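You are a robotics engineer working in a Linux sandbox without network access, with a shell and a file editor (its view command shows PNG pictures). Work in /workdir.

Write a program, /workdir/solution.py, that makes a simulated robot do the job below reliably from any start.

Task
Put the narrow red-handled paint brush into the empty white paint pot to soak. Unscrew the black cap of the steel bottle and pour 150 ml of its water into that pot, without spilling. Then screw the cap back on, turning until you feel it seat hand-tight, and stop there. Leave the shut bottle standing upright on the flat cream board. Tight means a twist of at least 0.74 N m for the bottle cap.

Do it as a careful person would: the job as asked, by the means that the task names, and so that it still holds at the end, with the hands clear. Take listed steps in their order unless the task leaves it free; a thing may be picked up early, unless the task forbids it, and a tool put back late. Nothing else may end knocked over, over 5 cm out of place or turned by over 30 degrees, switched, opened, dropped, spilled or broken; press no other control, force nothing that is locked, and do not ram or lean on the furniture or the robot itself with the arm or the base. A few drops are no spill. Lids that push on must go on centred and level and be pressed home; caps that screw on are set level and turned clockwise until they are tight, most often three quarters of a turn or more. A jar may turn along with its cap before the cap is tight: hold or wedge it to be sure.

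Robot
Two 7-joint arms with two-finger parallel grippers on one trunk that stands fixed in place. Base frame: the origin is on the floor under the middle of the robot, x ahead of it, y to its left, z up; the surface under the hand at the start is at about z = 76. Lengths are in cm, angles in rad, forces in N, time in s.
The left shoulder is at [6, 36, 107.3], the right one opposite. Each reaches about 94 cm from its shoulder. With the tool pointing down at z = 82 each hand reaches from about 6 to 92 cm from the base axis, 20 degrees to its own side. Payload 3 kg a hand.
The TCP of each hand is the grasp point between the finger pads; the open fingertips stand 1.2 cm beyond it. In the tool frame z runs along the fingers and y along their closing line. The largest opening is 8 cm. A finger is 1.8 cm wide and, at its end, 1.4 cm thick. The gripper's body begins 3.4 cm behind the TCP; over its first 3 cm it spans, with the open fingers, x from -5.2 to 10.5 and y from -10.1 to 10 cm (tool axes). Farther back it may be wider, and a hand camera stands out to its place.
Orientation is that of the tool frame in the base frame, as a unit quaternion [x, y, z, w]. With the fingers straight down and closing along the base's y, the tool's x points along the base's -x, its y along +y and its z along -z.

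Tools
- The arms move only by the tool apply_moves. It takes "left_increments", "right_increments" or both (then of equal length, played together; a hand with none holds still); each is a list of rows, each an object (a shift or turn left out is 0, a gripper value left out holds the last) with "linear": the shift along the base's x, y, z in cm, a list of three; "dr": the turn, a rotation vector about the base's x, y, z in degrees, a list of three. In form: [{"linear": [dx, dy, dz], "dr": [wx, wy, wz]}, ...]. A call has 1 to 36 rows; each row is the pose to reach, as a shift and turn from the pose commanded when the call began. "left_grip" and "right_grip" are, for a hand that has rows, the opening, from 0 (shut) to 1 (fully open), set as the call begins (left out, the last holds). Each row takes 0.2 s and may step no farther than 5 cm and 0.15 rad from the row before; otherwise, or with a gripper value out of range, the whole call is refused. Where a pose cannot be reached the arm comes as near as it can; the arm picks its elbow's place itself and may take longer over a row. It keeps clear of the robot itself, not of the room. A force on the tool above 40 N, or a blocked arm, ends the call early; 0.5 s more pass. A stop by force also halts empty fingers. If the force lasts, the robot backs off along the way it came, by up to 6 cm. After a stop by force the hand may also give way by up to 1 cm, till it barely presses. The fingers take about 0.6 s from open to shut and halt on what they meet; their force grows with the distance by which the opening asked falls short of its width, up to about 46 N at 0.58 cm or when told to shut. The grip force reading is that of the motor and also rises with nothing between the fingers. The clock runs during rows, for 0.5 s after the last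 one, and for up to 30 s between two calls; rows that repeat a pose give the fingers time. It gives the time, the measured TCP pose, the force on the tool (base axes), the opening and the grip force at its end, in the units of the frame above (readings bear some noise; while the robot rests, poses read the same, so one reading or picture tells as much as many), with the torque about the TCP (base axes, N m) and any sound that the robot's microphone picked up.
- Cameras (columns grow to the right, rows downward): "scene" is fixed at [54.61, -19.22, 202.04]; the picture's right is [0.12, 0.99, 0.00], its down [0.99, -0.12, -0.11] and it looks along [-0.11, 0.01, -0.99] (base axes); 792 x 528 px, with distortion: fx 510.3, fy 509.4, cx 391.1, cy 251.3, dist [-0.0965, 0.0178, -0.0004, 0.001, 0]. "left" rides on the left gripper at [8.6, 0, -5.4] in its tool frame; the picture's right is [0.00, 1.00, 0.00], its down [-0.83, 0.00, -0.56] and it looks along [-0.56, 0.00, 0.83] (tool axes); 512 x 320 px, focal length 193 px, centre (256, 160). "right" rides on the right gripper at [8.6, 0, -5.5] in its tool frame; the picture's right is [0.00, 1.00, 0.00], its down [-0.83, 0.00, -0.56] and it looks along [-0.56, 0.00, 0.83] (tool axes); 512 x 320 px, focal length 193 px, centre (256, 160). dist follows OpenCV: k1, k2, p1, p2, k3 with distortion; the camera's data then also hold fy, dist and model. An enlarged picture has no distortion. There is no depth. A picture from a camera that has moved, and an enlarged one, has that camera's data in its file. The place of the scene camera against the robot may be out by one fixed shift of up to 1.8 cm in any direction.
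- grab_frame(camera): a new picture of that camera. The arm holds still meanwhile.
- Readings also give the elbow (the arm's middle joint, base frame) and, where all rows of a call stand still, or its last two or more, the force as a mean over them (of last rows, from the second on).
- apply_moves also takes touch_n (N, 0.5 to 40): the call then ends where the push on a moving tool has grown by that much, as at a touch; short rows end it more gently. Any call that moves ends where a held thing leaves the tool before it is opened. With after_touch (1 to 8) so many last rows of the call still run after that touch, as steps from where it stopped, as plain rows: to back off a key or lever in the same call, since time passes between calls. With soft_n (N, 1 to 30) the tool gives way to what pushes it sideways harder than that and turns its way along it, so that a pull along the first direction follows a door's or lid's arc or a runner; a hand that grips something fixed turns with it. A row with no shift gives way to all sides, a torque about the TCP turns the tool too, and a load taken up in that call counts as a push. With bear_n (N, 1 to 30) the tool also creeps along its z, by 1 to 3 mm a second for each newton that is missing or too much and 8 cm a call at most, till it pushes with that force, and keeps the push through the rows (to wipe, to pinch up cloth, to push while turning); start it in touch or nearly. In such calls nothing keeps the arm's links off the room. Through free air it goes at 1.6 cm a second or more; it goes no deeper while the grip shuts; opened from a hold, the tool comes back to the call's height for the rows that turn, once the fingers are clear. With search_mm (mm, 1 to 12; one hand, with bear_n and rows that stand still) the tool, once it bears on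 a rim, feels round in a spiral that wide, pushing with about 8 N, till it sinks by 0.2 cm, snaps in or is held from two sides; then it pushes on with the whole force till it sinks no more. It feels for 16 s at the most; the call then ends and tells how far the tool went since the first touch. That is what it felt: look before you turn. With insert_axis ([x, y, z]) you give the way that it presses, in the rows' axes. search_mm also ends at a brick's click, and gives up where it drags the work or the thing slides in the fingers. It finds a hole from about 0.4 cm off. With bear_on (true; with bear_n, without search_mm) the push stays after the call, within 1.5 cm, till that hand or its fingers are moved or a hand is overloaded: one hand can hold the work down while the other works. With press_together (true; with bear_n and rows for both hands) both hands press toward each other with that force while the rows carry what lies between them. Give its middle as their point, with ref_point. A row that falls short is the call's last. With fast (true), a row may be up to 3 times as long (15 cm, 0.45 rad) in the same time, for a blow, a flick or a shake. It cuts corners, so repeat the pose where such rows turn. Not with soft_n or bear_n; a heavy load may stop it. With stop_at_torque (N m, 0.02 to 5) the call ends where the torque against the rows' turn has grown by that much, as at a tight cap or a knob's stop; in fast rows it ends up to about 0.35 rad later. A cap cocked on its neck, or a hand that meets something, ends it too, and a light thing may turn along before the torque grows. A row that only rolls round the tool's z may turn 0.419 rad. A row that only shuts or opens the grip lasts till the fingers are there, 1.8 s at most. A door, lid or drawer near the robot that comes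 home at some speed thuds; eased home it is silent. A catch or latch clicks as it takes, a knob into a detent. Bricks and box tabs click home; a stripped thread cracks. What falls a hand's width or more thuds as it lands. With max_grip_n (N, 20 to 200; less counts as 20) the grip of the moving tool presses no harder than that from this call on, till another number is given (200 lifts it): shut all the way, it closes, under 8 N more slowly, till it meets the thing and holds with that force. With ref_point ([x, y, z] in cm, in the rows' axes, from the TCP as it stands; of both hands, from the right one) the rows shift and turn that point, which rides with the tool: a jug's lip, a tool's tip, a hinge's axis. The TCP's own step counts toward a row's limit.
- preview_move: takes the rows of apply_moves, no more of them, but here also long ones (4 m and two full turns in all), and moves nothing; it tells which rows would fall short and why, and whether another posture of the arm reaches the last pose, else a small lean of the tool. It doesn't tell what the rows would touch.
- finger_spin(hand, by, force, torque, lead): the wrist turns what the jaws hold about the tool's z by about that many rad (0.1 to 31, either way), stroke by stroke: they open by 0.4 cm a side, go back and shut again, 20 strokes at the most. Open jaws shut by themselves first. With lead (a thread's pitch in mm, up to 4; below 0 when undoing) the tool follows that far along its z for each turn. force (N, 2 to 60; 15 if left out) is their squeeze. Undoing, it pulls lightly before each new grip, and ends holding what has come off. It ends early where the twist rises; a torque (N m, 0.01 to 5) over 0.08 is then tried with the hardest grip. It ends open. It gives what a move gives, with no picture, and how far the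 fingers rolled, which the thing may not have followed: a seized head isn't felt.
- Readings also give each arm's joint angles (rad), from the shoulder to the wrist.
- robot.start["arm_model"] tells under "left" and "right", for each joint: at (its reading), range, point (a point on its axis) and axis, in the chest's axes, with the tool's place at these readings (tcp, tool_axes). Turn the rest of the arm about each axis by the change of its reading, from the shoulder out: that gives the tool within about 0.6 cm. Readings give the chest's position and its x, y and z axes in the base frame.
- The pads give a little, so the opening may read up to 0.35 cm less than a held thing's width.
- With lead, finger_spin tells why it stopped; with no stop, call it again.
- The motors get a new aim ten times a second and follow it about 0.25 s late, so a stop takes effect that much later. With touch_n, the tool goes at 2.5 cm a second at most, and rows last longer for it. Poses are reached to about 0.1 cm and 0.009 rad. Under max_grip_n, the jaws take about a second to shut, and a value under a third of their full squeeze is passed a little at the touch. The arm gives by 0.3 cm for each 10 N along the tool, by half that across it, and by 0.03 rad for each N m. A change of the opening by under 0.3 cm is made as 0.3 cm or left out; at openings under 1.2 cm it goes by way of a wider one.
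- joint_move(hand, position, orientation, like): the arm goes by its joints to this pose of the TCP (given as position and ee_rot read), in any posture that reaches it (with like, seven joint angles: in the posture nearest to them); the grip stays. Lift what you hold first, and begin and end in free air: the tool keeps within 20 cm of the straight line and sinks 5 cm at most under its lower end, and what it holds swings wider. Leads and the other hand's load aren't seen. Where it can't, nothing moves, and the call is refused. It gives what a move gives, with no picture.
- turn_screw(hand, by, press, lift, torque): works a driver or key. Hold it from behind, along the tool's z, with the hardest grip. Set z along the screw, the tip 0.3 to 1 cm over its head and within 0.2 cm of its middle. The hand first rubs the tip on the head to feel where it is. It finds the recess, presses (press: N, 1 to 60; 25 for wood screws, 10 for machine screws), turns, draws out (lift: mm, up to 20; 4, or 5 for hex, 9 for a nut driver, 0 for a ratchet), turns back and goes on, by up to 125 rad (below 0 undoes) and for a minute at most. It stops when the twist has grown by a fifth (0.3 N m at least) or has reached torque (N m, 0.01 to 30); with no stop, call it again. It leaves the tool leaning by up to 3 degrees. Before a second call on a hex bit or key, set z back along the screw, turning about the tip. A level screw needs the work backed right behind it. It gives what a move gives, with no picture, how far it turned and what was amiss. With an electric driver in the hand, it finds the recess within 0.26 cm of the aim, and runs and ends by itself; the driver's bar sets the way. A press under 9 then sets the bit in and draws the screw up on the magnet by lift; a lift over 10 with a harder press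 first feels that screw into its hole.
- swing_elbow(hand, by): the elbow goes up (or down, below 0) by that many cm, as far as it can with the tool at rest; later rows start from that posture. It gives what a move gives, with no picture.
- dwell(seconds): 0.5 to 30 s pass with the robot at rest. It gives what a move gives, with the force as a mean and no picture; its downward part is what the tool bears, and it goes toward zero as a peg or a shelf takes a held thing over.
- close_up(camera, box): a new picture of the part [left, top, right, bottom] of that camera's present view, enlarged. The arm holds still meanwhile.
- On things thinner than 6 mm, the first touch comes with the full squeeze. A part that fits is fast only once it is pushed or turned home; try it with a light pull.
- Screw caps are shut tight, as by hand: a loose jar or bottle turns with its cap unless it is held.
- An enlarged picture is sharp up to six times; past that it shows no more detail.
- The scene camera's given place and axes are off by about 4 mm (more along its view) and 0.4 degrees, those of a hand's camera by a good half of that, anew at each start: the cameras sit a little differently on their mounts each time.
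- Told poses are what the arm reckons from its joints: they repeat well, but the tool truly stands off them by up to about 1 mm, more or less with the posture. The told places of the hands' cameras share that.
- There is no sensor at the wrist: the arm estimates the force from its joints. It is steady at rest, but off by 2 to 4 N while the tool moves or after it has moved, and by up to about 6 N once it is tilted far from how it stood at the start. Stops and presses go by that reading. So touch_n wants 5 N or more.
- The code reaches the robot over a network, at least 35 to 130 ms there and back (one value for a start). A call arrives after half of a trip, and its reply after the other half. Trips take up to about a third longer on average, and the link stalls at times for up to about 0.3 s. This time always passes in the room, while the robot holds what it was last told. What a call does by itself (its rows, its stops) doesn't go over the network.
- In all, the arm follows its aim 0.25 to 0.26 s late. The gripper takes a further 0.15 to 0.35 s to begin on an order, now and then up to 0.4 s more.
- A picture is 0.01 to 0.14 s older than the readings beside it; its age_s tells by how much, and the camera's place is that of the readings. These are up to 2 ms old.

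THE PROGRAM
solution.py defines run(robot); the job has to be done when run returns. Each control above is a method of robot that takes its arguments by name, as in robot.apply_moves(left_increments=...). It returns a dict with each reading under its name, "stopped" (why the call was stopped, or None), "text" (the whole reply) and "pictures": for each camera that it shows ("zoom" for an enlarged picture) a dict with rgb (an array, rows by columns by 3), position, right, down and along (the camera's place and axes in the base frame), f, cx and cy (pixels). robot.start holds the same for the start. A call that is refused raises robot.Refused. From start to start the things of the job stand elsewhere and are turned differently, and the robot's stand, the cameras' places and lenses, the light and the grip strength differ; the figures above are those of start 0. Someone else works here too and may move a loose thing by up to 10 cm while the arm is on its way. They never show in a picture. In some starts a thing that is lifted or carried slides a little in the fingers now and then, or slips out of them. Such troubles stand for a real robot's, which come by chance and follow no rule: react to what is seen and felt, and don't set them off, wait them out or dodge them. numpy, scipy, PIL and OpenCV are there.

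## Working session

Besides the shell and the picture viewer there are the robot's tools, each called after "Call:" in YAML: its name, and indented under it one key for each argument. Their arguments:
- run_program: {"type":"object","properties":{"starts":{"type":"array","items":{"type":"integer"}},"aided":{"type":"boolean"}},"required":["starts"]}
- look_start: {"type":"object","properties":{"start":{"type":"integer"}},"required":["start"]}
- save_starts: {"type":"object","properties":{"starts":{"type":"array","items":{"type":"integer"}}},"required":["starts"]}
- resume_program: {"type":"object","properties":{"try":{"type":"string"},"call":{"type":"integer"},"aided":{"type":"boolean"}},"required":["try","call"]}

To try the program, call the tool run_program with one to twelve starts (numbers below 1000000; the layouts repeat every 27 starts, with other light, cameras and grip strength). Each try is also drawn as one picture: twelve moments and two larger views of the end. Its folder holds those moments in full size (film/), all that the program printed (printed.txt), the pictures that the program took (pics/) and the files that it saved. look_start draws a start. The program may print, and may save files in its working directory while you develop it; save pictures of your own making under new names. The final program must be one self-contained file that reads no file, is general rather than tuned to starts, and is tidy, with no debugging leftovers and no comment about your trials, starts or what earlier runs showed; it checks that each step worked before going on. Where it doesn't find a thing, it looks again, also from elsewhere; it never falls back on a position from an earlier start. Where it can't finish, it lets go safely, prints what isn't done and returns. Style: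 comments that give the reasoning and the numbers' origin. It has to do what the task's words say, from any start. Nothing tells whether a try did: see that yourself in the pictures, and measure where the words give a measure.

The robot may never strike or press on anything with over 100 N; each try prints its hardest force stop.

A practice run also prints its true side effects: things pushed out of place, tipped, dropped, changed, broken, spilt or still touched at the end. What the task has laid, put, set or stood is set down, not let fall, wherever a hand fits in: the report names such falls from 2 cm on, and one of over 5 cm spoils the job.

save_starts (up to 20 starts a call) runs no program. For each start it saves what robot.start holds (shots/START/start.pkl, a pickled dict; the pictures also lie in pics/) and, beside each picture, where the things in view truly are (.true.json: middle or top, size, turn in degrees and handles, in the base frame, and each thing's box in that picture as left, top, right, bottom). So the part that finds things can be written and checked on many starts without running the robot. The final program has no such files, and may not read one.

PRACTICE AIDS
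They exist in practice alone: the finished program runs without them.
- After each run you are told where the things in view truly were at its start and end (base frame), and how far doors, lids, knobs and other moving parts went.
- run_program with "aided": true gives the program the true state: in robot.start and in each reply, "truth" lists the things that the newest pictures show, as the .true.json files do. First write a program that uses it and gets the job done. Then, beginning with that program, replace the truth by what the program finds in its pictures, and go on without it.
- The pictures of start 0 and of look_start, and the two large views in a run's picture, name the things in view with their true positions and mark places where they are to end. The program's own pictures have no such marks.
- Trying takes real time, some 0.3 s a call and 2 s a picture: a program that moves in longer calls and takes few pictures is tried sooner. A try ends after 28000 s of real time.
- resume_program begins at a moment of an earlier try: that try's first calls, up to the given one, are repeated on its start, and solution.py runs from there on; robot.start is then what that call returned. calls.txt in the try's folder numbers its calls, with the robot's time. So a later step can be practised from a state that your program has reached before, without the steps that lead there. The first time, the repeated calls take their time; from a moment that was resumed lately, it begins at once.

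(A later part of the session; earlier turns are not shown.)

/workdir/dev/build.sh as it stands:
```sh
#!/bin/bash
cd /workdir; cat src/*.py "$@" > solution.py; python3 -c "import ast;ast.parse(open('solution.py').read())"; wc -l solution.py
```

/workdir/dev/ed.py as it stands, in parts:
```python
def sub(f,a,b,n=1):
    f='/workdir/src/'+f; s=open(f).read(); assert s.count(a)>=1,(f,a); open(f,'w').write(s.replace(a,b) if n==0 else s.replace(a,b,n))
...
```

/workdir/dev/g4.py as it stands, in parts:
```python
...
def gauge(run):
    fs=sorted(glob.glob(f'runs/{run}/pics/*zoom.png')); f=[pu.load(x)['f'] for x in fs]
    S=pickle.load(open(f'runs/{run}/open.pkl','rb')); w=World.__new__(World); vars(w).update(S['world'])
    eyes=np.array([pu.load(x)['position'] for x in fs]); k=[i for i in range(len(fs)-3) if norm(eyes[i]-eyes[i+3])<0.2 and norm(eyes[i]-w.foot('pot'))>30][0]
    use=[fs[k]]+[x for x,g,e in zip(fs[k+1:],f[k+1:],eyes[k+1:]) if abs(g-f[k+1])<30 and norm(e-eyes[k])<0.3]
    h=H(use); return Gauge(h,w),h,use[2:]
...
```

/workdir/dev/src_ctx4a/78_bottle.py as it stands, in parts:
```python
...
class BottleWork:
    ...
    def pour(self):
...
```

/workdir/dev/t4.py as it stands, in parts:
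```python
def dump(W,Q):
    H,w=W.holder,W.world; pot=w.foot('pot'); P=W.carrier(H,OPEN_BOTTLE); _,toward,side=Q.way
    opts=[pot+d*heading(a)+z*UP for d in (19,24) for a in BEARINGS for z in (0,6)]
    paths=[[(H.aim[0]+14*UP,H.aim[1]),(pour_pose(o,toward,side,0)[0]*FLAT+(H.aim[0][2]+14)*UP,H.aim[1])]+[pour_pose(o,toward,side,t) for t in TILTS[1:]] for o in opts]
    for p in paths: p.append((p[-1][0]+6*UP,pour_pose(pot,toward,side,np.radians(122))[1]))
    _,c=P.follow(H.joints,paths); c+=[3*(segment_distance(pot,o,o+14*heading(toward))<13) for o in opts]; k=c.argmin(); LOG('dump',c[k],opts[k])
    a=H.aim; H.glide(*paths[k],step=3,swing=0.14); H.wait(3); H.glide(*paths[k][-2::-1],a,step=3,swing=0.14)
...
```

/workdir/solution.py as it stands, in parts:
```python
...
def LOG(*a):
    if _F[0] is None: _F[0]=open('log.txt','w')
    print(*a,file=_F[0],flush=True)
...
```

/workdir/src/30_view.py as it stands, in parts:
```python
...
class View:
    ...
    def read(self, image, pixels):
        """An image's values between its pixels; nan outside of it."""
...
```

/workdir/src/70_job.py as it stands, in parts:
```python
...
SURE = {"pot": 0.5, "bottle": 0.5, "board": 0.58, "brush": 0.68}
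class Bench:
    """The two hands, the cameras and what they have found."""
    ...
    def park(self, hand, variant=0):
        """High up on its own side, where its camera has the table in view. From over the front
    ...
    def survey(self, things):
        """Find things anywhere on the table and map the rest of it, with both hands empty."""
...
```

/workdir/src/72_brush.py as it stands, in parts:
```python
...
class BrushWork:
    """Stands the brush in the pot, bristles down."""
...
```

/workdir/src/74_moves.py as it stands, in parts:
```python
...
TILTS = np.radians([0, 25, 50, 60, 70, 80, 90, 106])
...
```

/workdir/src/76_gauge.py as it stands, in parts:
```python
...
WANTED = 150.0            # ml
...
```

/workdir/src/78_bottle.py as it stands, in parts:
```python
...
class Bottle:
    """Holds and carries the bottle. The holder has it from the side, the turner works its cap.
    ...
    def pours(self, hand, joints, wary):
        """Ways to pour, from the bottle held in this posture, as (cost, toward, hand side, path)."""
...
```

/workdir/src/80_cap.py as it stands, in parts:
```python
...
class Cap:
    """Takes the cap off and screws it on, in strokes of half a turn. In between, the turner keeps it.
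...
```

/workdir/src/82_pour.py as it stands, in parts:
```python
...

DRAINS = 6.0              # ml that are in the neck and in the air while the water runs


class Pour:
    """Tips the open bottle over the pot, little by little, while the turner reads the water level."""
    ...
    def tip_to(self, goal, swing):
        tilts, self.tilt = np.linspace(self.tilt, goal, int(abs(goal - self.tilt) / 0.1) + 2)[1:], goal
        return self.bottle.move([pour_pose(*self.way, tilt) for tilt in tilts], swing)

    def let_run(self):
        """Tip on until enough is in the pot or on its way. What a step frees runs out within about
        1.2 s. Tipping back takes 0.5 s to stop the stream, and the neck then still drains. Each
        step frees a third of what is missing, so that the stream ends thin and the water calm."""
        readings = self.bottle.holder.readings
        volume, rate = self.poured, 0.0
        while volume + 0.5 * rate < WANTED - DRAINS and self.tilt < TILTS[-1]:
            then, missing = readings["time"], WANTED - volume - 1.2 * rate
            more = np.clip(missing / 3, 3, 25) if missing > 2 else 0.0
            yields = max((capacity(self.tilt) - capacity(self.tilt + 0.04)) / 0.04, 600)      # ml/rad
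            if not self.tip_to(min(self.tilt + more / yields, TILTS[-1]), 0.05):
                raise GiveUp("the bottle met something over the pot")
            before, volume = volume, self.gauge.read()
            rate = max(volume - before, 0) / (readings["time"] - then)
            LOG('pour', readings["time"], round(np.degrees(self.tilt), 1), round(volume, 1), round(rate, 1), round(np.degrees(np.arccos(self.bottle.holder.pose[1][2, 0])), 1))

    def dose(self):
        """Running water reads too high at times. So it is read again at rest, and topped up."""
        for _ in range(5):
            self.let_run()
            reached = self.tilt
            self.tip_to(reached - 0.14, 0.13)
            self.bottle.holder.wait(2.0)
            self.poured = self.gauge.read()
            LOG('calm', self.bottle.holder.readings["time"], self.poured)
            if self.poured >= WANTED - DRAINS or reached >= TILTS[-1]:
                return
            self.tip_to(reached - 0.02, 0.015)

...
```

```bash
cd /workdir; cat > dev/p1.py <<'E'
import glob,re,numpy as np,pickle
D={}
for f in sorted(glob.glob('runs/03[01237]_start*/log.txt')):
    L=[l.split() for l in open(f) if l.startswith(('pour ','calm ','final '))]
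    P=[];C=None
    for l in L:
        if l[0]=='pour' and C is None: P.append([float(x) for x in l[1:6]])
        if l[0]=='calm' and C is None: C=float(l[2])
    F=[float(l[1]) for l in L if l[0]=='final']
    if P and C: D[f]=(np.array(P),C,F[0] if F else np.nan,[float(l[2]) for l in L if l[0]=='calm'])
pickle.dump(D,open('dev/pours.pkl','wb'))
for f,(P,C,F,cs) in D.items():
    k=np.argmax(P[:,2]>20)
    print(f[5:-8],'on %.1f'%P[k,1],' '.join('%.1f/%.0f'%(p[1],p[2]) for p in P[-5:]),'| calm',np.round(cs),'final %.0f'%F, 'true tilt',P[-1,4])
x=np.array([d[3][-1] for d in D.values()]);print(len(x),x.mean(),x.std())
E
python3 dev/p1.py; grep -n "dump" dev/t*.py | head
```

```text
030_start25 on 89.4 89.4/38 90.5/55 91.9/58 93.8/77 95.3/121 | calm [142. 154.] final 152 true tilt 95.3
030_start40 on 90.5 91.9/67 93.2/92 94.0/107 94.7/118 95.3/136 | calm [153.] final 152 true tilt 95.2
030_start41 on 90.5 92.5/75 94.4/99 94.9/126 94.9/135 95.1/142 | calm [156.] final 156 true tilt 94.7
030_start42 on 89.4 91.9/47 93.9/66 95.7/108 95.7/128 95.7/140 | calm [151.] final 149 true tilt 95.4
030_start43 on 89.4 93.3/89 94.1/117 94.1/125 94.5/135 94.8/144 | calm [154.] final 155 true tilt 94.6
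030_start44 on 90.5 94.7/112 94.9/129 94.9/137 95.2/135 95.7/144 | calm [155.] final 155 true tilt 95.3
030_start45 on 89.4 93.9/58 96.1/105 96.1/125 96.1/133 96.3/145 | calm [156.] final 154 true tilt 95.7
031_start46 on 90.5 93.1/76 94.7/116 94.7/123 95.2/135 95.2/142 | calm [158.] final 156 true tilt 94.8
031_start47 on 90.5 93.9/120 93.9/126 94.5/125 95.3/134 95.6/146 | calm [157.] final 154 true tilt 95.2
031_start49 on 90.5 91.9/53 93.9/64 96.1/105 96.1/126 96.1/138 | calm [158.] final 157 true tilt 96.2
031_start55 on 90.5 93.9/69 95.6/115 95.6/130 95.6/133 96.1/144 | calm [157.] final 156 true tilt 96.0
031_start63 on 90.5 95.0/105 95.3/129 95.3/135 95.6/138 95.9/152 | calm [160.] final 159 true tilt 95.6
031_start71 on 90.5 90.5/34 91.8/49 93.8/78 94.8/114 94.8/138 | calm [142. 145.] final 145 true tilt 94.6
032_start48 on 90.5 91.9/52 93.9/72 95.5/94 96.2/122 96.2/140 | calm [155.] final 153 true tilt 96.4
032_start50 on 89.4 91.6/62 93.1/84 94.3/109 94.6/121 95.1/137 | calm [152.] final 151 true tilt 94.5
032_start51 on 90.5 94.2/128 94.5/130 95.0/134 95.4/139 95.7/148 | calm [156.] final 155 true tilt 95.5
032_start52 on 89.4 89.4/35 90.5/54 91.8/61 93.7/68 95.9/118 | calm [138. 154.] final 154 true tilt 95.6
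032_start53 on 90.5 94.2/111 94.5/126 94.8/132 95.1/138 95.4/150 | calm [154.] final 154 true tilt 95.5
032_start54 on 90.5 90.5/37 91.9/48 93.9/61 96.3/112 96.3/144 | calm [150.] final 149 true tilt 96.2
032_start56 on 90.5 91.7/59 93.3/76 94.9/96 95.8/124 95.8/138 | calm [153.] final 153 true tilt 95.6
032_start57 on 89.4 91.9/77 92.5/82 94.5/95 95.7/113 96.0/134 | calm [153.] final 151 true tilt 95.6
032_start59 on 89.4 91.9/65 93.6/95 94.2/112 94.7/124 94.9/140 | calm [156.] final 155 true tilt 94.8
032_start60 on 89.4 90.2/54 91.3/55 92.9/76 94.4/92 95.6/131 | calm [138. 147.] final 147 true tilt 95.4
033_start52 on 90.5 93.9/80 95.1/116 95.1/131 95.1/133 95.5/142 | calm [159.] final 157 true tilt 95.5
033_start58 on 89.4 90.5/43 91.9/65 93.3/67 95.7/108 95.7/131 | calm [143. 150.] final 150 true tilt 95.9
033_start61 on 89.4 93.9/65 95.9/109 95.9/129 95.9/134 96.2/144 | calm [156.] final 155 true tilt 96.3
033_start62 on 89.4 90.3/50 91.6/66 93.0/78 94.8/108 94.8/134 | calm [142. 149.] final 148 true tilt 94.4
033_start64 on 89.4 90.5/36 91.9/59 93.4/79 94.9/110 94.9/137 | calm [144. 150.] final 150 true tilt 94.7
033_start65 on 90.5 90.5/27 91.9/45 93.9/67 95.7/102 95.7/133 | calm [141. 150.] final 150 true tilt 95.2
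033_start66 on 89.4 89.4/24 90.5/54 91.5/61 93.3/71 95.4/122 | calm [135. 149.] final 148 true tilt 95.3
033_start67 on 90.5 94.3/113 94.6/132 94.6/134 95.0/138 95.3/149 | calm [161.] final 161 true tilt 95.3
033_start68 on 89.4 92.8/82 94.4/103 94.9/120 95.3/134 95.3/142 | calm [157.] final 156 true tilt 95.2
033_start69 on 90.5 94.3/110 94.8/122 95.2/130 95.7/138 95.9/147 | calm [162.] final 161 true tilt 95.6
033_start70 on 90.5 91.3/69 92.4/78 94.3/99 95.0/120 95.0/136 | calm [154.] final 153 true tilt 95.0
033_start72 on 89.4 93.7/85 94.7/120 94.7/128 95.1/136 95.4/146 | calm [159.] final 158 true tilt 94.9
037_start73 on 88.3 89.7/35 90.9/47 92.4/59 94.8/101 94.8/135 | calm [144.] final 144 true tilt 94.6
037_start74 on 89.4 90.5/38 91.9/57 93.7/73 95.5/114 95.5/135 | calm [146.] final 147 true tilt 95.5
037_start75 on 90.5 93.9/85 94.5/117 94.5/129 94.8/136 95.1/144 | calm [151.] final 148 true tilt 94.7
037_start76 on 90.5 94.2/123 94.2/121 95.1/122 96.0/135 96.0/150 | calm [160.] final 157 true tilt 95.9
037_start77 on 89.4 91.8/70 93.3/98 93.8/112 94.4/127 94.7/147 | calm [157.] final 154 true tilt 94.4
037_start78 on 89.4 91.9/56 93.9/103 93.9/122 94.2/136 94.2/142 | calm [154.] final 152 true tilt 93.9
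037_start79 on 89.4 89.4/24 90.5/45 91.9/60 93.7/77 95.3/121 | calm [131. 146.] final 145 true tilt 95.1
037_start80 on 90.5 91.9/54 93.9/88 94.6/104 95.3/128 95.3/140 | calm [154.] final 155 true tilt 95.0
037_start81 on 89.4 94.5/121 94.5/127 95.0/132 95.5/136 95.7/152 | calm [158.] final 158 true tilt 95.5
037_start82 on 90.5 90.5/22 91.9/66 92.9/71 95.2/103 95.6/144 | calm [147.] final 147 true tilt 95.5
037_start83 on 89.4 91.9/57 93.6/79 94.8/104 95.2/121 95.4/137 | calm [153.] final 153 true tilt 95.2
037_start84 on 90.5 94.0/96 95.4/115 95.7/129 96.0/136 96.3/154 | calm [161.] final 160 true tilt 96.1
47 153.84888492550505 4.413492644862594
dev/t4.py:1:def dump(W,Q):
dev/t4.py:6:    _,c=P.follow(H.joints,paths); c+=[3*(segment_distance(pot,o,o+14*heading(toward))<13) for o in opts]; k=c.argmin(); LOG('dump',c[k],opts[k])
```

```bash
cd /workdir; cat > dev/e.py <<'E'
exec(open('/workdir/dev/ed.py').read())
sub('src/82_pour.py','''DRAINS = 6.0              # ml that are in the neck and in the air while the water runs
''','''DRAINS = 9.0              # ml that are in the neck and in the air while the water runs
NEAR_ENOUGH = 6.0         # ml: half of the least that a further tipping adds
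''')
sub('src/82_pour.py','if self.poured >= WANTED - DRAINS or','if self.poured >= WANTED - NEAR_ENOUGH or')
sub('src/82_pour.py','''        volume, rate = self.poured, 0.0
        while volume + 0.5 * rate < WANTED - DRAINS and self.tilt < TILTS[-1]:
''','''        volume, rate = min(self.poured, WANTED - DRAINS - 1), 0.0
        while volume + 0.5 * rate < WANTED - DRAINS and self.tilt < TILTS[-1]:
''')
E
cat dev/ed.py; python3 dev/e.py
cat > dev/t5.py <<'E'
def run(robot):
    if MODE=='D': Pour.dose=lambda P:P.tip_to(TILTS[3],0.1)
    bench=Bench(robot); bottle=Bottle(bench); cap,pour=Cap(bottle),Pour(bottle)
    bench.survey(list(SURE)); BrushWork(bench).run(); pour.run(cap); print('gauge',round(pour.poured,1),round(pour.gauge.read(),1))
    bench.park(bottle.turner); dump(bottle,pour)
MODE='W'
E
dev/build.sh dev/log.py dev/t4.py dev/t5.py; sed -n 1,12p src/82_pour.py
```

```text
def sub(f,a,b,n=1):
    f='/workdir/src/'+f; s=open(f).read(); assert s.count(a)>=1,(f,a); open(f,'w').write(s.replace(a,b) if n==0 else s.replace(a,b,n))
def cut(f,a,b,new):
    """replace from a up to (not including) b"""
    f='/workdir/src/'+f; s=open(f).read(); i=s.index(a); j=s.index(b,i) if b else len(s); open(f,'w').write(s[:i]+new+s[j:])
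2560 solution.py
# ---------------------------------------------------------------------------------- the pour

DRAINS = 6.0              # ml that are in the neck and in the air while the water runs


class Pour:
    """Tips the open bottle over the pot, little by little, while the turner reads the water level."""

    def __init__(self, bottle):
        self.bottle, self.bench, self.world = bottle, bottle.bench, bottle.world
        self.gauge = self.way = None
        self.tilt = self.poured = 0.0Traceback (most recent call last):
  File "/workdir/dev/e.py", line 2, in <module>
    sub('src/82_pour.py','''DRAINS = 6.0              # ml that are in the neck and in the air while the water runs
    ~~~^^^^^^^^^^^^^^^^^^^^^^^^^^^^^^^^^^^^^^^^^^^^^^^^^^^^^^^^^^^^^^^^^^^^^^^^^^^^^^^^^^^^^^^^^^^^^^^^^^^^^^^^^^^^
    ''','''DRAINS = 9.0              # ml that are in the neck and in the air while the water runs
    ^^^^^^^^^^^^^^^^^^^^^^^^^^^^^^^^^^^^^^^^^^^^^^^^^^^^^^^^^^^^^^^^^^^^^^^^^^^^^^^^^^^^^^^^^^^^^^
    NEAR_ENOUGH = 6.0         # ml: half of the least that a further tipping adds
    ^^^^^^^^^^^^^^^^^^^^^^^^^^^^^^^^^^^^^^^^^^^^^^^^^^^^^^^^^^^^^^^^^^^^^^^^^^^^^
    ''')
    ^^^^
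  File "<string>", line 2, in sub
FileNotFoundError: [Errno 2] No such file or directory: '/workdir/src/src/82_pour.py'
```

```bash
cd /workdir; cat > dev/e.py <<'E'
exec(open('/workdir/dev/ed.py').read())
sub('82_pour.py','''DRAINS = 6.0              # ml that are in the neck and in the air while the water runs
''','''DRAINS = 9.0              # ml that are in the neck and in the air while the water runs
NEAR_ENOUGH = 5.0         # ml: about half of what the shortest topping up adds
''')
sub('82_pour.py','if self.poured >= WANTED - DRAINS or','if self.poured >= WANTED - NEAR_ENOUGH or')
sub('82_pour.py','''        while volume + 0.5 * rate < WANTED - DRAINS and self.tilt < TILTS[-1]:
''','''        while self.tilt < TILTS[-1]:
''')
sub('82_pour.py','''
    def dose(self):''','''            if volume + 0.5 * rate >= WANTED - DRAINS:
                return

    def dose(self):''')
E
python3 dev/e.py; dev/build.sh dev/log.py dev/t4.py dev/t5.py; sed -n 48,82p src/82_pour.py
```

```text
2563 solution.py

    def let_run(self):
        """Tip on until enough is in the pot or on its way. What a step frees runs out within about
        1.2 s. Tipping back takes 0.5 s to stop the stream, and the neck then still drains. Each
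        step frees a third of what is missing, so that the stream ends thin and the water calm."""
        readings = self.bottle.holder.readings
        volume, rate = self.poured, 0.0
        while self.tilt < TILTS[-1]:
            then, missing = readings["time"], WANTED - volume - 1.2 * rate
            more = np.clip(missing / 3, 3, 25) if missing > 2 else 0.0
            yields = max((capacity(self.tilt) - capacity(self.tilt + 0.04)) / 0.04, 600)      # ml/rad
            if not self.tip_to(min(self.tilt + more / yields, TILTS[-1]), 0.05):
                raise GiveUp("the bottle met something over the pot")
            before, volume = volume, self.gauge.read()
            rate = max(volume - before, 0) / (readings["time"] - then)
            LOG('pour', readings["time"], round(np.degrees(self.tilt), 1), round(volume, 1), round(rate, 1), round(np.degrees(np.arccos(self.bottle.holder.pose[1][2, 0])), 1))
            if volume + 0.5 * rate >= WANTED - DRAINS:
                return

    def dose(self):
        """Running water reads too high at times. So it is read again at rest, and topped up."""
        for _ in range(5):
            self.let_run()
            reached = self.tilt
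            self.tip_to(reached - 0.14, 0.13)
            self.bottle.holder.wait(2.0)
            self.poured = self.gauge.read()
            LOG('calm', self.bottle.holder.readings["time"], self.poured)
            if self.poured >= WANTED - NEAR_ENOUGH or reached >= TILTS[-1]:
                return
            self.tip_to(reached - 0.02, 0.015)

    def run(self, cap):
        """Should the pot be moved out of reach meanwhile, the bottle is shut and taken anew."""
        for again in (True, True, False):
```

Call:
run_program:
  starts: [85,86,87,88,89,90,91,92]
  aided: true

```text
start 85: the program ran to its end; ended at 324 s after 241 calls; force stops 0; side effects: spilled 35 ml or g; flask is still touched; flask/cap is still touched; something was spilt; picture: runs/038_start85/film.png
truly, at the start (base frame, cm): narrow paint brush middle [82.2, -1.6, 76.7], turned 161.0 degrees; paint pot middle [87.4, -25.3, 82.0], turned 18.0 degrees; steel bottle middle [69.2, -30.5, 87.9], turned 38.0 degrees; sample board middle [79.2, -62.8, 76.6], turned -35.0 degrees; bottle cap middle [69.7, -30.1, 100.5], turned 38.0 degrees
truly, at the end (base frame, cm): narrow paint brush middle [88.5, -27.3, 84.6], turned 118.0 degrees; paint pot middle [87.5, -25.3, 82.0], turned 17.0 degrees; steel bottle middle [77.8, -41.4, 91.9], turned 27.0 degrees; sample board middle [79.2, -62.8, 76.6], turned -35.0 degrees; bottle cap middle [65.7, 27.4, 129.0], turned -179.0 degrees
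gauge 150.3 148.8

start 86: the program ran to its end; ended at 236 s after 181 calls; force stops 0; side effects: spilled 52 ml or g; flask is still touched; flask/cap is still touched; something was spilt; picture: runs/038_start86/film.png
truly, at the start (base frame, cm): narrow paint brush middle [29.8, -1.5, 76.7], turned 7.0 degrees; paint pot middle [55.5, 13.8, 82.0], turned -60.0 degrees; steel bottle middle [49.5, -14.0, 87.9], turned 73.0 degrees; sample board middle [43.8, -36.6, 76.6], turned -110.0 degrees; bottle cap middle [49.7, -13.4, 100.5], turned 73.0 degrees
truly, at the end (base frame, cm): narrow paint brush middle [56.6, 15.8, 84.6], turned -122.0 degrees; paint pot middle [55.5, 13.9, 82.0], turned -60.0 degrees; steel bottle middle [73.4, 7.4, 91.9], turned 67.0 degrees; sample board middle [43.8, -36.6, 76.6], turned -110.0 degrees; bottle cap middle [30.4, 27.4, 128.6], turned 179.0 degrees; wide paint brush middle [80.9, 16.9, 76.7], turned -86.0 degrees; pole grip middle [92.5, 25.0, 77.9], slid to -0.0 (shut 0.0, open 36.0); carrier bag middle [82.7, -28.2, 77.1]; masking tape middle [100.0, 32.0, 77.2], turned -90.0 degrees; extension pole middle [92.5, 40.0, 78.1], turned 0.0 degrees; lid middle [71.0, 49.0, 84.8], turned -80.0 degrees; wall filler tub middle [71.0, 49.0, 80.5], turned -80.0 degrees
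truly, parts that move: pole grip slides from 0 (shut) to 360 (open) mm: -0 at the start, -0 to -0 on the way, -0 at the end; pole locking collar turns from 0 (shut) to 90 (open) degrees: 0 at the start, 0 to 0 on the way, 0 at the end
gauge 146.7 147.0

start 87: the program ran to its end; ended at 228 s after 183 calls; force stops 0; side effects: spilled 34 ml or g; flask is still touched; flask/cap is still touched; something was spilt; picture: runs/038_start87/film.png
truly, at the start (base frame, cm): narrow paint brush middle [58.8, 22.6, 76.7], turned -154.0 degrees; paint pot middle [73.7, 3.9, 82.0], turned -45.0 degrees; steel bottle middle [64.8, -13.6, 87.9], turned -47.0 degrees; sample board middle [62.1, -36.8, 76.6], turned 168.0 degrees; bottle cap middle [65.2, -14.1, 100.5], turned -47.0 degrees
truly, at the end (base frame, cm): narrow paint brush middle [75.7, 4.9, 84.6], turned -152.0 degrees; paint pot middle [73.7, 3.9, 82.0], turned -44.0 degrees; steel bottle middle [88.2, -8.3, 91.3], turned -79.0 degrees; sample board middle [62.1, -36.8, 76.6], turned 168.0 degrees; bottle cap middle [56.5, 27.3, 128.4], turned -178.0 degrees; carrier bag middle [107.7, -28.2, 77.1]; wide paint brush middle [100.6, 24.6, 76.7], turned -86.0 degrees
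truly, parts that move: pole grip slides from 0 (shut) to 360 (open) mm: -0 at the start, -0 to -0 on the way, -0 at the end
gauge 157.5 156.7

start 88: the program ran to its end; ended at 226 s after 179 calls; force stops 0; side effects: spilled 37 ml or g; flask is still touched; flask/cap is still touched; something was spilt; picture: runs/038_start88/film.png
truly, at the start (base frame, cm): narrow paint brush middle [28.1, 24.8, 76.7], turned -100.0 degrees; paint pot middle [42.4, 17.9, 82.0], turned -87.0 degrees; steel bottle middle [27.5, -2.6, 87.9], turned -102.0 degrees; sample board middle [41.4, -40.2, 76.6], turned -50.0 degrees; bottle cap middle [27.4, -3.2, 100.5], turned -102.0 degrees; tin lid middle [59.0, 48.0, 88.8], turned -75.0 degrees; wide paint brush middle [76.5, 24.6, 76.7], turned -86.0 degrees; lid middle [76.0, 49.0, 84.8], turned -80.0 degrees
truly, at the end (base frame, cm): narrow paint brush middle [44.5, 18.7, 84.6], turned -152.0 degrees; paint pot middle [42.4, 17.9, 82.0], turned -87.0 degrees; steel bottle middle [23.6, 17.7, 91.9], turned -116.0 degrees; sample board middle [41.4, -40.2, 76.6], turned -50.0 degrees; bottle cap middle [36.5, 27.9, 128.4], turned 46.0 degrees
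gauge 150.3 149.8

start 89: the program ran to its end; ended at 226 s after 188 calls; force stops 0; side effects: spilled 40 ml or g; flask is still touched; flask/cap is still touched; something was spilt; picture: runs/038_start89/film.png
truly, at the start (base frame, cm): narrow paint brush middle [29.9, 4.9, 76.7], turned 76.0 degrees; paint pot middle [63.4, 23.0, 82.0], turned -81.0 degrees; steel bottle middle [42.1, 17.8, 87.9], turned -124.0 degrees; sample board middle [38.5, -30.1, 76.6], turned -153.0 degrees; tin lid middle [54.0, 58.0, 88.8], turned -75.0 degrees; bottle cap middle [41.7, 17.3, 100.5], turned -124.0 degrees; navy paint tin middle [54.0, 58.0, 82.2], turned -75.0 degrees; lid middle [71.0, 59.0, 84.8], turned -80.0 degrees; wall filler tub middle [71.0, 59.0, 80.5], turned -80.0 degrees
truly, at the end (base frame, cm): narrow paint brush middle [65.3, 24.1, 84.6], turned -146.0 degrees; paint pot middle [63.4, 22.9, 82.0], turned -80.0 degrees; steel bottle middle [66.4, 4.3, 91.9], turned -118.0 degrees; sample board middle [38.5, -30.1, 76.6], turned -153.0 degrees; bottle cap middle [31.6, 27.1, 128.5], turned -23.0 degrees; carrier bag middle [82.7, -18.2, 77.1]; wide paint brush middle [80.9, 27.9, 76.7], turned -86.0 degrees; pole grip middle [92.5, 35.0, 77.9], slid to -0.0 (shut 0.0, open 36.0)
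truly, parts that move: pole grip slides from 0 (shut) to 360 (open) mm: -0 at the start, -0 to -0 on the way, -0 at the end; pole locking collar turns from 0 (shut) to 90 (open) degrees: 0 at the start, 0 to 0 on the way, 0 at the end
gauge 146.4 145.2

start 90: the program ran to its end; ended at 220 s after 177 calls; force stops 0; side effects: spilled 40 ml or g; flask is still touched; flask/cap is still touched; something was spilt; picture: runs/038_start90/film.png
truly, at the start (base frame, cm): narrow paint brush middle [27.9, -0.6, 76.7], turned -2.0 degrees; paint pot middle [45.5, 27.9, 82.0], turned -75.0 degrees; steel bottle middle [58.9, -11.3, 87.9], turned -11.0 degrees; sample board middle [45.2, -43.7, 76.6], turned -87.0 degrees; bottle cap middle [59.5, -11.4, 100.5], turned -11.0 degrees; wide paint brush middle [80.9, 27.3, 76.7], turned -86.0 degrees
truly, at the end (base frame, cm): narrow paint brush middle [46.5, 29.8, 84.6], turned -118.0 degrees; paint pot middle [45.5, 27.9, 82.0], turned -75.0 degrees; steel bottle middle [63.5, 21.6, 92.0], turned -2.0 degrees; sample board middle [45.2, -43.7, 76.6], turned -87.0 degrees; bottle cap middle [30.3, 27.4, 128.6], turned -179.0 degrees; wide paint brush middle [80.9, 27.3, 76.7], turned -86.0 degrees; pole grip middle [92.5, 35.0, 77.9], slid to -0.0 (shut 0.0, open 36.0); tin lid middle [54.0, 58.0, 88.8], turned -75.0 degrees; navy paint tin middle [54.0, 58.0, 82.2], turned -75.0 degrees; extension pole middle [92.5, 50.0, 78.1], turned 0.0 degrees; masking tape middle [100.0, 42.0, 77.2], turned -90.0 degrees; carrier bag middle [82.7, -18.2, 77.1]
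truly, parts that move: pole grip slides from 0 (shut) to 360 (open) mm: -0 at the start, -0 to -0 on the way, -0 at the end
gauge 150.8 150.4

start 91: the program ran to its end; ended at 223 s after 184 calls; force stops 1, the hardest at 44 N; side effects: flask tipped; flask is still touched; flask/cap is still touched; kettle pot is still touched; picture: runs/038_start91/film.png
truly, at the start (base frame, cm): narrow paint brush middle [37.1, 29.6, 76.7], turned -33.0 degrees; paint pot middle [67.2, 19.7, 82.0], turned -1.0 degrees; steel bottle middle [41.7, -8.0, 87.9], turned 83.0 degrees; sample board middle [50.8, -34.6, 76.6], turned -81.0 degrees; bottle cap middle [41.8, -7.4, 100.5], turned 83.0 degrees; tin lid middle [54.0, 48.0, 88.8], turned -75.0 degrees; navy paint tin middle [54.0, 48.0, 82.2], turned -75.0 degrees; lid middle [71.0, 49.0, 84.8], turned -80.0 degrees
truly, at the end (base frame, cm): narrow paint brush middle [67.5, 22.3, 84.5], turned -127.0 degrees; paint pot middle [66.2, 20.5, 81.8], turned 11.0 degrees; steel bottle middle [75.8, 23.2, 98.0], turned 58.0 degrees; sample board middle [50.8, -34.6, 76.6], turned -81.0 degrees; bottle cap middle [30.6, 26.9, 128.6], turned -140.0 degrees; wide paint brush middle [80.9, 19.6, 76.7], turned -86.0 degrees; lid middle [71.0, 49.0, 84.8], turned -80.0 degrees; pole grip middle [92.5, 25.0, 77.9], slid to -0.0 (shut 0.0, open 36.0); wall filler tub middle [71.0, 49.0, 80.5], turned -80.0 degrees; tin lid middle [54.0, 48.0, 88.8], turned -75.0 degrees; extension pole middle [92.5, 40.0, 78.1], turned 0.0 degrees; masking tape middle [100.0, 32.0, 77.2], turned -90.0 degrees; navy paint tin middle [54.0, 48.0, 82.2], turned -75.0 degrees; pole locking collar middle [92.5,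 49.8, 78.2], turned to 0.0 degrees (shut 0.0, open 90.0)
truly, parts that move: pole grip slides from 0 (shut) to 360 (open) mm: -0 at the start, -0 to -0 on the way, -0 at the end; pole locking collar turns from 0 (shut) to 90 (open) degrees: 0 at the start, 0 to 0 on the way, 0 at the end
gauge 161.5 161.6

start 92: the program ran to its end; ended at 216 s after 182 calls; force stops 0; side effects: spilled 44 ml or g; flask is still touched; flask/cap is still touched; something was spilt; picture: runs/038_start92/film.png
truly, at the start (base frame, cm): narrow paint brush middle [38.7, 28.5, 76.7], turned -69.0 degrees; paint pot middle [51.0, 5.9, 82.0], turned -1.0 degrees; steel bottle middle [54.1, -10.1, 87.9], turned 69.0 degrees; sample board middle [45.3, -44.6, 76.6], turned 152.0 degrees; bottle cap middle [54.3, -9.5, 100.5], turned 69.0 degrees; tin lid middle [59.0, 48.0, 88.8], turned -75.0 degrees
truly, at the end (base frame, cm): narrow paint brush middle [52.9, 7.1, 84.7], turned -151.0 degrees; paint pot middle [51.0, 5.9, 82.0], turned -2.0 degrees; steel bottle middle [68.5, -0.6, 91.9], turned 70.0 degrees; sample board middle [45.3, -44.6, 76.6], turned 152.0 degrees; bottle cap middle [35.6, 27.4, 128.6], turned -179.0 degrees; wide paint brush middle [73.7, 24.6, 76.7], turned -86.0 degrees; carrier bag middle [87.7, -28.2, 77.1]; pole grip middle [97.5, 25.0, 77.9], slid to -0.0 (shut 0.0, open 36.0)
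truly, parts that move: pole grip slides from 0 (shut) to 360 (open) mm: -0 at the start, -0 to -0 on the way, -0 at the end
gauge 147.0 146.7
```

```bash
cd /workdir; grep -A3 "^dump" runs/038_start91/log.txt | cut -c1-260; grep -n "stopped\|!!" runs/038_start91/log.txt | cut -c1-50,170-330 | tail -5; grep "^pour\|^calm" runs/038_start91/log.txt | tail -8; sed -i "s/^MODE='W'/MODE='D'/" dev/t5.py; dev/build.sh dev/log.py dev/t4.py dev/t5.py
```

```text
dump inf [86.37 20.06 76.  ]
#182 apply t216.4 R796 r [69.65, 26.56, 96.63] F [2.6, 0.0, 1.9] M [0.46, 0.12, 0.48] w 6.53 q [0.39, 1.13, 0.58, 1.05, 2.04, 0.59, 0.76]  !! stopped in row 18 (right hand): the force on the tool passed its limit at 44 N (the readings are from after the stop);
    held bottle [ 3.04 -0.01 -0.42] tilt 22 18
#183 dwell t219.9 R818 r [69.65, 26.52, 96.57] F [1.9, -0.6, -0.5] M [0.38, 0.0, 0.6] w 6.55 q [0.39, 1.13, 0.58, 1.05, 2.04, 0.59, 0.76] {'seconds': 3.0}
323:#182 apply t216.4 R796 r [69.65, 26.56, 96.63]t hand): the force on the tool passed its limit at 44 N (the readings are from after the stop); the commanded pose is now the measured one
328:#184 apply t222.6 R841 r [73.19, 24.54, 97.61]h, approached as far as the arm can: row 10 (row 10: joint 7 at its end (1 is at the shoulder); short by 0.3 cm and 0.087 rad)
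pour 193.1 91.8 56.8 19.1 91.6
pour 194.0 93.7 86.8 33.4 93.6
pour 195.0 94.4 111.7 24.8 94.4
pour 195.9 94.7 121.2 10.6 94.3
pour 196.8 95.2 132.4 12.4 94.9
pour 197.8 95.5 137.8 5.4 95.5
pour 198.7 95.8 150.8 14.5 95.5
calm 202.5 161.48112360142454
2563 solution.py
```

Call:
run_program:
  starts: [85,86,87,88,89,90,92]
  aided: true

```text
start 85: the program ran to its end; ended at 281 s after 177 calls; force stops 0; side effects: spilled 189 ml or g; flask is still touched; flask/cap is still touched; something was spilt; picture: runs/039_start85/film.png
truly, at the start (base frame, cm): narrow paint brush middle [82.2, -1.6, 76.7], turned 161.0 degrees; paint pot middle [87.4, -25.3, 82.0], turned 18.0 degrees; steel bottle middle [69.2, -30.5, 87.9], turned 38.0 degrees; sample board middle [79.2, -62.8, 76.6], turned -35.0 degrees; bottle cap middle [69.7, -30.1, 100.5], turned 38.0 degrees
truly, at the end (base frame, cm): narrow paint brush middle [88.7, -27.2, 84.7], turned 122.0 degrees; paint pot middle [87.4, -25.4, 82.0], turned 19.0 degrees; steel bottle middle [77.8, -41.4, 92.0], turned 8.0 degrees; sample board middle [79.2, -62.8, 76.6], turned -35.0 degrees; bottle cap middle [65.7, 27.4, 129.0], turned -180.0 degrees
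gauge 0.0 0.0

start 86: the program ran to its end; ended at 192 s after 113 calls; force stops 0; side effects: spilled 197 ml or g; flask is still touched; flask/cap is still touched; something was spilt; picture: runs/039_start86/film.png
truly, at the start (base frame, cm): narrow paint brush middle [29.8, -1.5, 76.7], turned 7.0 degrees; paint pot middle [55.5, 13.8, 82.0], turned -60.0 degrees; steel bottle middle [49.5, -14.0, 87.9], turned 73.0 degrees; sample board middle [43.8, -36.6, 76.6], turned -110.0 degrees; bottle cap middle [49.7, -13.4, 100.5], turned 73.0 degrees
truly, at the end (base frame, cm): narrow paint brush middle [56.6, 15.7, 84.6], turned -123.0 degrees; paint pot middle [55.5, 13.8, 82.0], turned -60.0 degrees; steel bottle middle [73.5, 7.3, 92.4], turned 68.0 degrees; sample board middle [43.8, -36.6, 76.6], turned -110.0 degrees; bottle cap middle [30.4, 27.4, 128.6], turned 180.0 degrees; wide paint brush middle [80.9, 16.9, 76.7], turned -86.0 degrees; pole grip middle [92.5, 25.0, 77.9], slid to -0.0 (shut 0.0, open 36.0); carrier bag middle [82.7, -28.2, 77.1]; masking tape middle [100.0, 32.0, 77.2], turned -90.0 degrees; extension pole middle [92.5, 40.0, 78.1], turned 0.0 degrees; lid middle [71.0, 49.0, 84.8], turned -80.0 degrees; wall filler tub middle [71.0, 49.0, 80.5], turned -80.0 degrees
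truly, parts that move: pole grip slides from 0 (shut) to 360 (open) mm: -0 at the start, -0 to -0 on the way, -0 at the end; pole locking collar turns from 0 (shut) to 90 (open) degrees: 0 at the start, 0 to 0 on the way, 0 at the end
gauge 0.0 0.0

start 87: the program ran to its end; ended at 194 s after 119 calls; force stops 0; side effects: spilled 192 ml or g; flask is still touched; flask/cap is still touched; something was spilt; picture: runs/039_start87/film.png
truly, at the start (base frame, cm): narrow paint brush middle [58.8, 22.6, 76.7], turned -154.0 degrees; paint pot middle [73.7, 3.9, 82.0], turned -45.0 degrees; steel bottle middle [64.8, -13.6, 87.9], turned -47.0 degrees; sample board middle [62.1, -36.8, 76.6], turned 168.0 degrees; bottle cap middle [65.2, -14.1, 100.5], turned -47.0 degrees
truly, at the end (base frame, cm): narrow paint brush middle [75.6, 5.0, 84.7], turned -151.0 degrees; paint pot middle [73.7, 3.9, 82.0], turned -45.0 degrees; steel bottle middle [88.0, -8.3, 90.2], turned -79.0 degrees; sample board middle [62.1, -36.8, 76.6], turned 168.0 degrees; bottle cap middle [57.0, 27.3, 128.3], turned -178.0 degrees; carrier bag middle [107.7, -28.2, 77.1]; wide paint brush middle [100.6, 24.6, 76.7], turned -86.0 degrees
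truly, parts that move: pole grip slides from 0 (shut) to 360 (open) mm: -0 at the start, -0 to -0 on the way, -0 at the end
gauge 0.0 0.0

start 88: the program ran to its end; ended at 220 s after 138 calls; force stops 0; side effects: spilled 192 ml or g; flask is still touched; flask/cap is still touched; something was spilt; picture: runs/039_start88/film.png
truly, at the start (base frame, cm): narrow paint brush middle [28.1, 24.8, 76.7], turned -100.0 degrees; paint pot middle [42.4, 17.9, 82.0], turned -87.0 degrees; steel bottle middle [27.5, -2.6, 87.9], turned -102.0 degrees; sample board middle [41.4, -40.2, 76.6], turned -50.0 degrees; bottle cap middle [27.4, -3.2, 100.5], turned -102.0 degrees; tin lid middle [59.0, 48.0, 88.8], turned -75.0 degrees; wide paint brush middle [76.5, 24.6, 76.7], turned -86.0 degrees; lid middle [76.0, 49.0, 84.8], turned -80.0 degrees
truly, at the end (base frame, cm): narrow paint brush middle [44.4, 13.0, 84.6], turned -152.0 degrees; paint pot middle [42.5, 12.0, 82.0], turned -88.0 degrees; steel bottle middle [23.9, 12.3, 91.8], turned -141.0 degrees; sample board middle [41.4, -40.2, 76.6], turned -50.0 degrees; bottle cap middle [36.5, 27.8, 128.4], turned 40.0 degrees
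truly, parts that move: pole grip slides from 0 (shut) to 360 (open) mm: -0 at the start, -0 to -0 on the way, -0 at the end
gauge 0.0 0.0

start 89: the program ran to its end; ended at 187 s after 119 calls; force stops 0; side effects: spilled 165 ml or g; spilled 26 ml, which were soaked up; flask is still touched; flask/cap is still touched; something was spilt; picture: runs/039_start89/film.png
truly, at the start (base frame, cm): narrow paint brush middle [29.9, 4.9, 76.7], turned 76.0 degrees; paint pot middle [63.4, 23.0, 82.0], turned -81.0 degrees; steel bottle middle [42.1, 17.8, 87.9], turned -124.0 degrees; sample board middle [38.5, -30.1, 76.6], turned -153.0 degrees; tin lid middle [54.0, 58.0, 88.8], turned -75.0 degrees; bottle cap middle [41.7, 17.3, 100.5], turned -124.0 degrees; navy paint tin middle [54.0, 58.0, 82.2], turned -75.0 degrees; lid middle [71.0, 59.0, 84.8], turned -80.0 degrees; wall filler tub middle [71.0, 59.0, 80.5], turned -80.0 degrees
truly, at the end (base frame, cm): narrow paint brush middle [65.3, 24.2, 84.6], turned -147.0 degrees; paint pot middle [63.4, 23.0, 82.0], turned -81.0 degrees; steel bottle middle [66.8, 4.4, 91.9], turned -131.0 degrees; sample board middle [38.5, -30.1, 76.6], turned -153.0 degrees; bottle cap middle [31.7, 27.1, 128.4], turned -22.0 degrees; wide paint brush middle [80.9, 27.9, 76.7], turned -86.0 degrees; carrier bag middle [82.7, -18.2, 77.1]; pole grip middle [92.5, 35.0, 77.9], slid to -0.0 (shut 0.0, open 36.0)
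truly, parts that move: pole grip slides from 0 (shut) to 360 (open) mm: -0 at the start, -0 to -0 on the way, -0 at the end; pole locking collar turns from 0 (shut) to 90 (open) degrees: 0 at the start, 0 to 0 on the way, 0 at the end
gauge 0.0 0.0

start 90: the program ran to its end; ended at 185 s after 113 calls; force stops 0; side effects: spilled 188 ml or g; flask is still touched; flask/cap is still touched; something was spilt; picture: runs/039_start90/film.png
truly, at the start (base frame, cm): narrow paint brush middle [27.9, -0.6, 76.7], turned -2.0 degrees; paint pot middle [45.5, 27.9, 82.0], turned -75.0 degrees; steel bottle middle [58.9, -11.3, 87.9], turned -11.0 degrees; sample board middle [45.2, -43.7, 76.6], turned -87.0 degrees; bottle cap middle [59.5, -11.4, 100.5], turned -11.0 degrees; wide paint brush middle [80.9, 27.3, 76.7], turned -86.0 degrees
truly, at the end (base frame, cm): narrow paint brush middle [46.7, 29.8, 84.6], turned -119.0 degrees; paint pot middle [45.5, 27.9, 82.0], turned -75.0 degrees; steel bottle middle [63.4, 21.6, 91.8], turned -2.0 degrees; sample board middle [45.2, -43.7, 76.6], turned -87.0 degrees; bottle cap middle [30.4, 27.4, 128.6], turned -179.0 degrees; wide paint brush middle [80.9, 27.3, 76.7], turned -86.0 degrees; pole grip middle [92.5, 35.0, 77.9], slid to -0.0 (shut 0.0, open 36.0); tin lid middle [54.0, 58.0, 88.8], turned -75.0 degrees; navy paint tin middle [54.0, 58.0, 82.2], turned -75.0 degrees; extension pole middle [92.5, 50.0, 78.1], turned 0.0 degrees; masking tape middle [100.0, 42.0, 77.2], turned -90.0 degrees; carrier bag middle [82.7, -18.2, 77.1]
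truly, parts that move: pole grip slides from 0 (shut) to 360 (open) mm: -0 at the start, -0 to -0 on the way, -0 at the end
gauge 0.0 0.0

start 92: the program ran to its end; ended at 182 s after 115 calls; force stops 0; side effects: spilled 195 ml or g; flask is still touched; flask/cap is still touched; something was spilt; picture: runs/039_start92/film.png
truly, at the start (base frame, cm): narrow paint brush middle [38.7, 28.5, 76.7], turned -69.0 degrees; paint pot middle [51.0, 5.9, 82.0], turned -1.0 degrees; steel bottle middle [54.1, -10.1, 87.9], turned 69.0 degrees; sample board middle [45.3, -44.6, 76.6], turned 152.0 degrees; bottle cap middle [54.3, -9.5, 100.5], turned 69.0 degrees; tin lid middle [59.0, 48.0, 88.8], turned -75.0 degrees
truly, at the end (base frame, cm): narrow paint brush middle [52.8, 7.1, 84.6], turned -146.0 degrees; paint pot middle [51.0, 5.9, 82.0], turned -1.0 degrees; steel bottle middle [68.7, -0.8, 92.2], turned 44.0 degrees; sample board middle [45.3, -44.6, 76.6], turned 152.0 degrees; bottle cap middle [35.5, 27.4, 128.6], turned -179.0 degrees; wide paint brush middle [73.7, 24.6, 76.7], turned -86.0 degrees; carrier bag middle [87.7, -28.2, 77.1]; pole grip middle [97.5, 25.0, 77.9], slid to -0.0 (shut 0.0, open 36.0)
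truly, parts that move: pole grip slides from 0 (shut) to 360 (open) mm: -0 at the start, -0 to -0 on the way, -0 at the end
gauge 0.0 0.0
```

```bash
cd /workdir
cat > dev/final.sh <<'E'
#!/bin/bash
cd /workdir; cat src/*.py | grep -v '^\s*LOG(' > solution.py; python3 -c "import ast;ast.parse(open('solution.py').read())"; wc -l solution.py
E
chmod +x dev/final.sh; dev/final.sh
cat > dev/lint.py <<'E'
import ast,collections,builtins
src=open('/workdir/solution.py').read(); T=ast.parse(src)
loads=collections.Counter(); attrs=collections.Counter(); sattr=set()
for n in ast.walk(T):
    if isinstance(n,ast.Name) and isinstance(n.ctx,ast.Load): loads[n.id]+=1
    if isinstance(n,ast.Attribute):
        if isinstance(n.ctx,ast.Load): attrs[n.attr]+=1
        else: sattr.add(n.attr)
top=set()
for n in T.body:
    if isinstance(n,(ast.FunctionDef,ast.ClassDef)):
        top.add(n.name)
        if isinstance(n,ast.ClassDef):
            for m in n.body:
                if isinstance(m,ast.FunctionDef) and not attrs[m.name] and not m.name.startswith('__'): print('unused method',n.name,m.name)
    elif isinstance(n,ast.Assign): top|={x.id for t in n.targets for x in ast.walk(t) if isinstance(x,ast.Name)}
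    elif isinstance(n,(ast.Import,ast.ImportFrom)): top|={a.asname or a.name for a in n.names}
print('unused top',[t for t in top if not loads[t]]); print('unused attr',[a for a in sattr if not attrs[a]])
def funcs(b):
    for n in b:
        if isinstance(n,ast.FunctionDef): yield n
        elif isinstance(n,ast.ClassDef): yield from funcs(n.body)
for f in funcs(T.body):
    st={n.id for n in ast.walk(f) if isinstance(n,ast.Name) and not isinstance(n.ctx,ast.Load)}|{n.arg for n in ast.walk(f) if isinstance(n,ast.arg)}|{n.name for n in ast.walk(f) if isinstance(n,(ast.FunctionDef,ast.ExceptHandler)) and n is not f and n.name}
    ld={n.id for n in ast.walk(f) if isinstance(n,ast.Name) and isinstance(n.ctx,ast.Load)}
    if st-ld-{'_','self'}: print('unused local',f.name,st-ld-{'_'})
    u=ld-st-top-set(dir(builtins))
    if u: print('UNDEFINED',f.name,u)
    if st&top: print('shadows',f.name,st&top)
for i,l in enumerate(src.split('\n')):
    if len(l)>120: print('long',i+1,len(l))
E
python3 dev/lint.py; grep -n -i "trial\|start \|debug\|earlier\|seen in\|run " solution.py | grep "#\|\"\"\"" | head -20
```

```text
2435 solution.py
unused top ['BRISTLES', 'run']
unused attr []
unused local seat {'match'}
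582:        side, askew, out = trials.T              # it only rests with its tip on the far side
697:    """Both sides of the outline of trial bottles, each given by points on its axis and by their
1539:    """Points on the pot's wall opposite a camera. Below level 0 they run on over the floor."""
1996:        """Go to the start of the best of these paths. Gives its index, or None."""
2001:        """What was on the table from the start is not the cap."""
```

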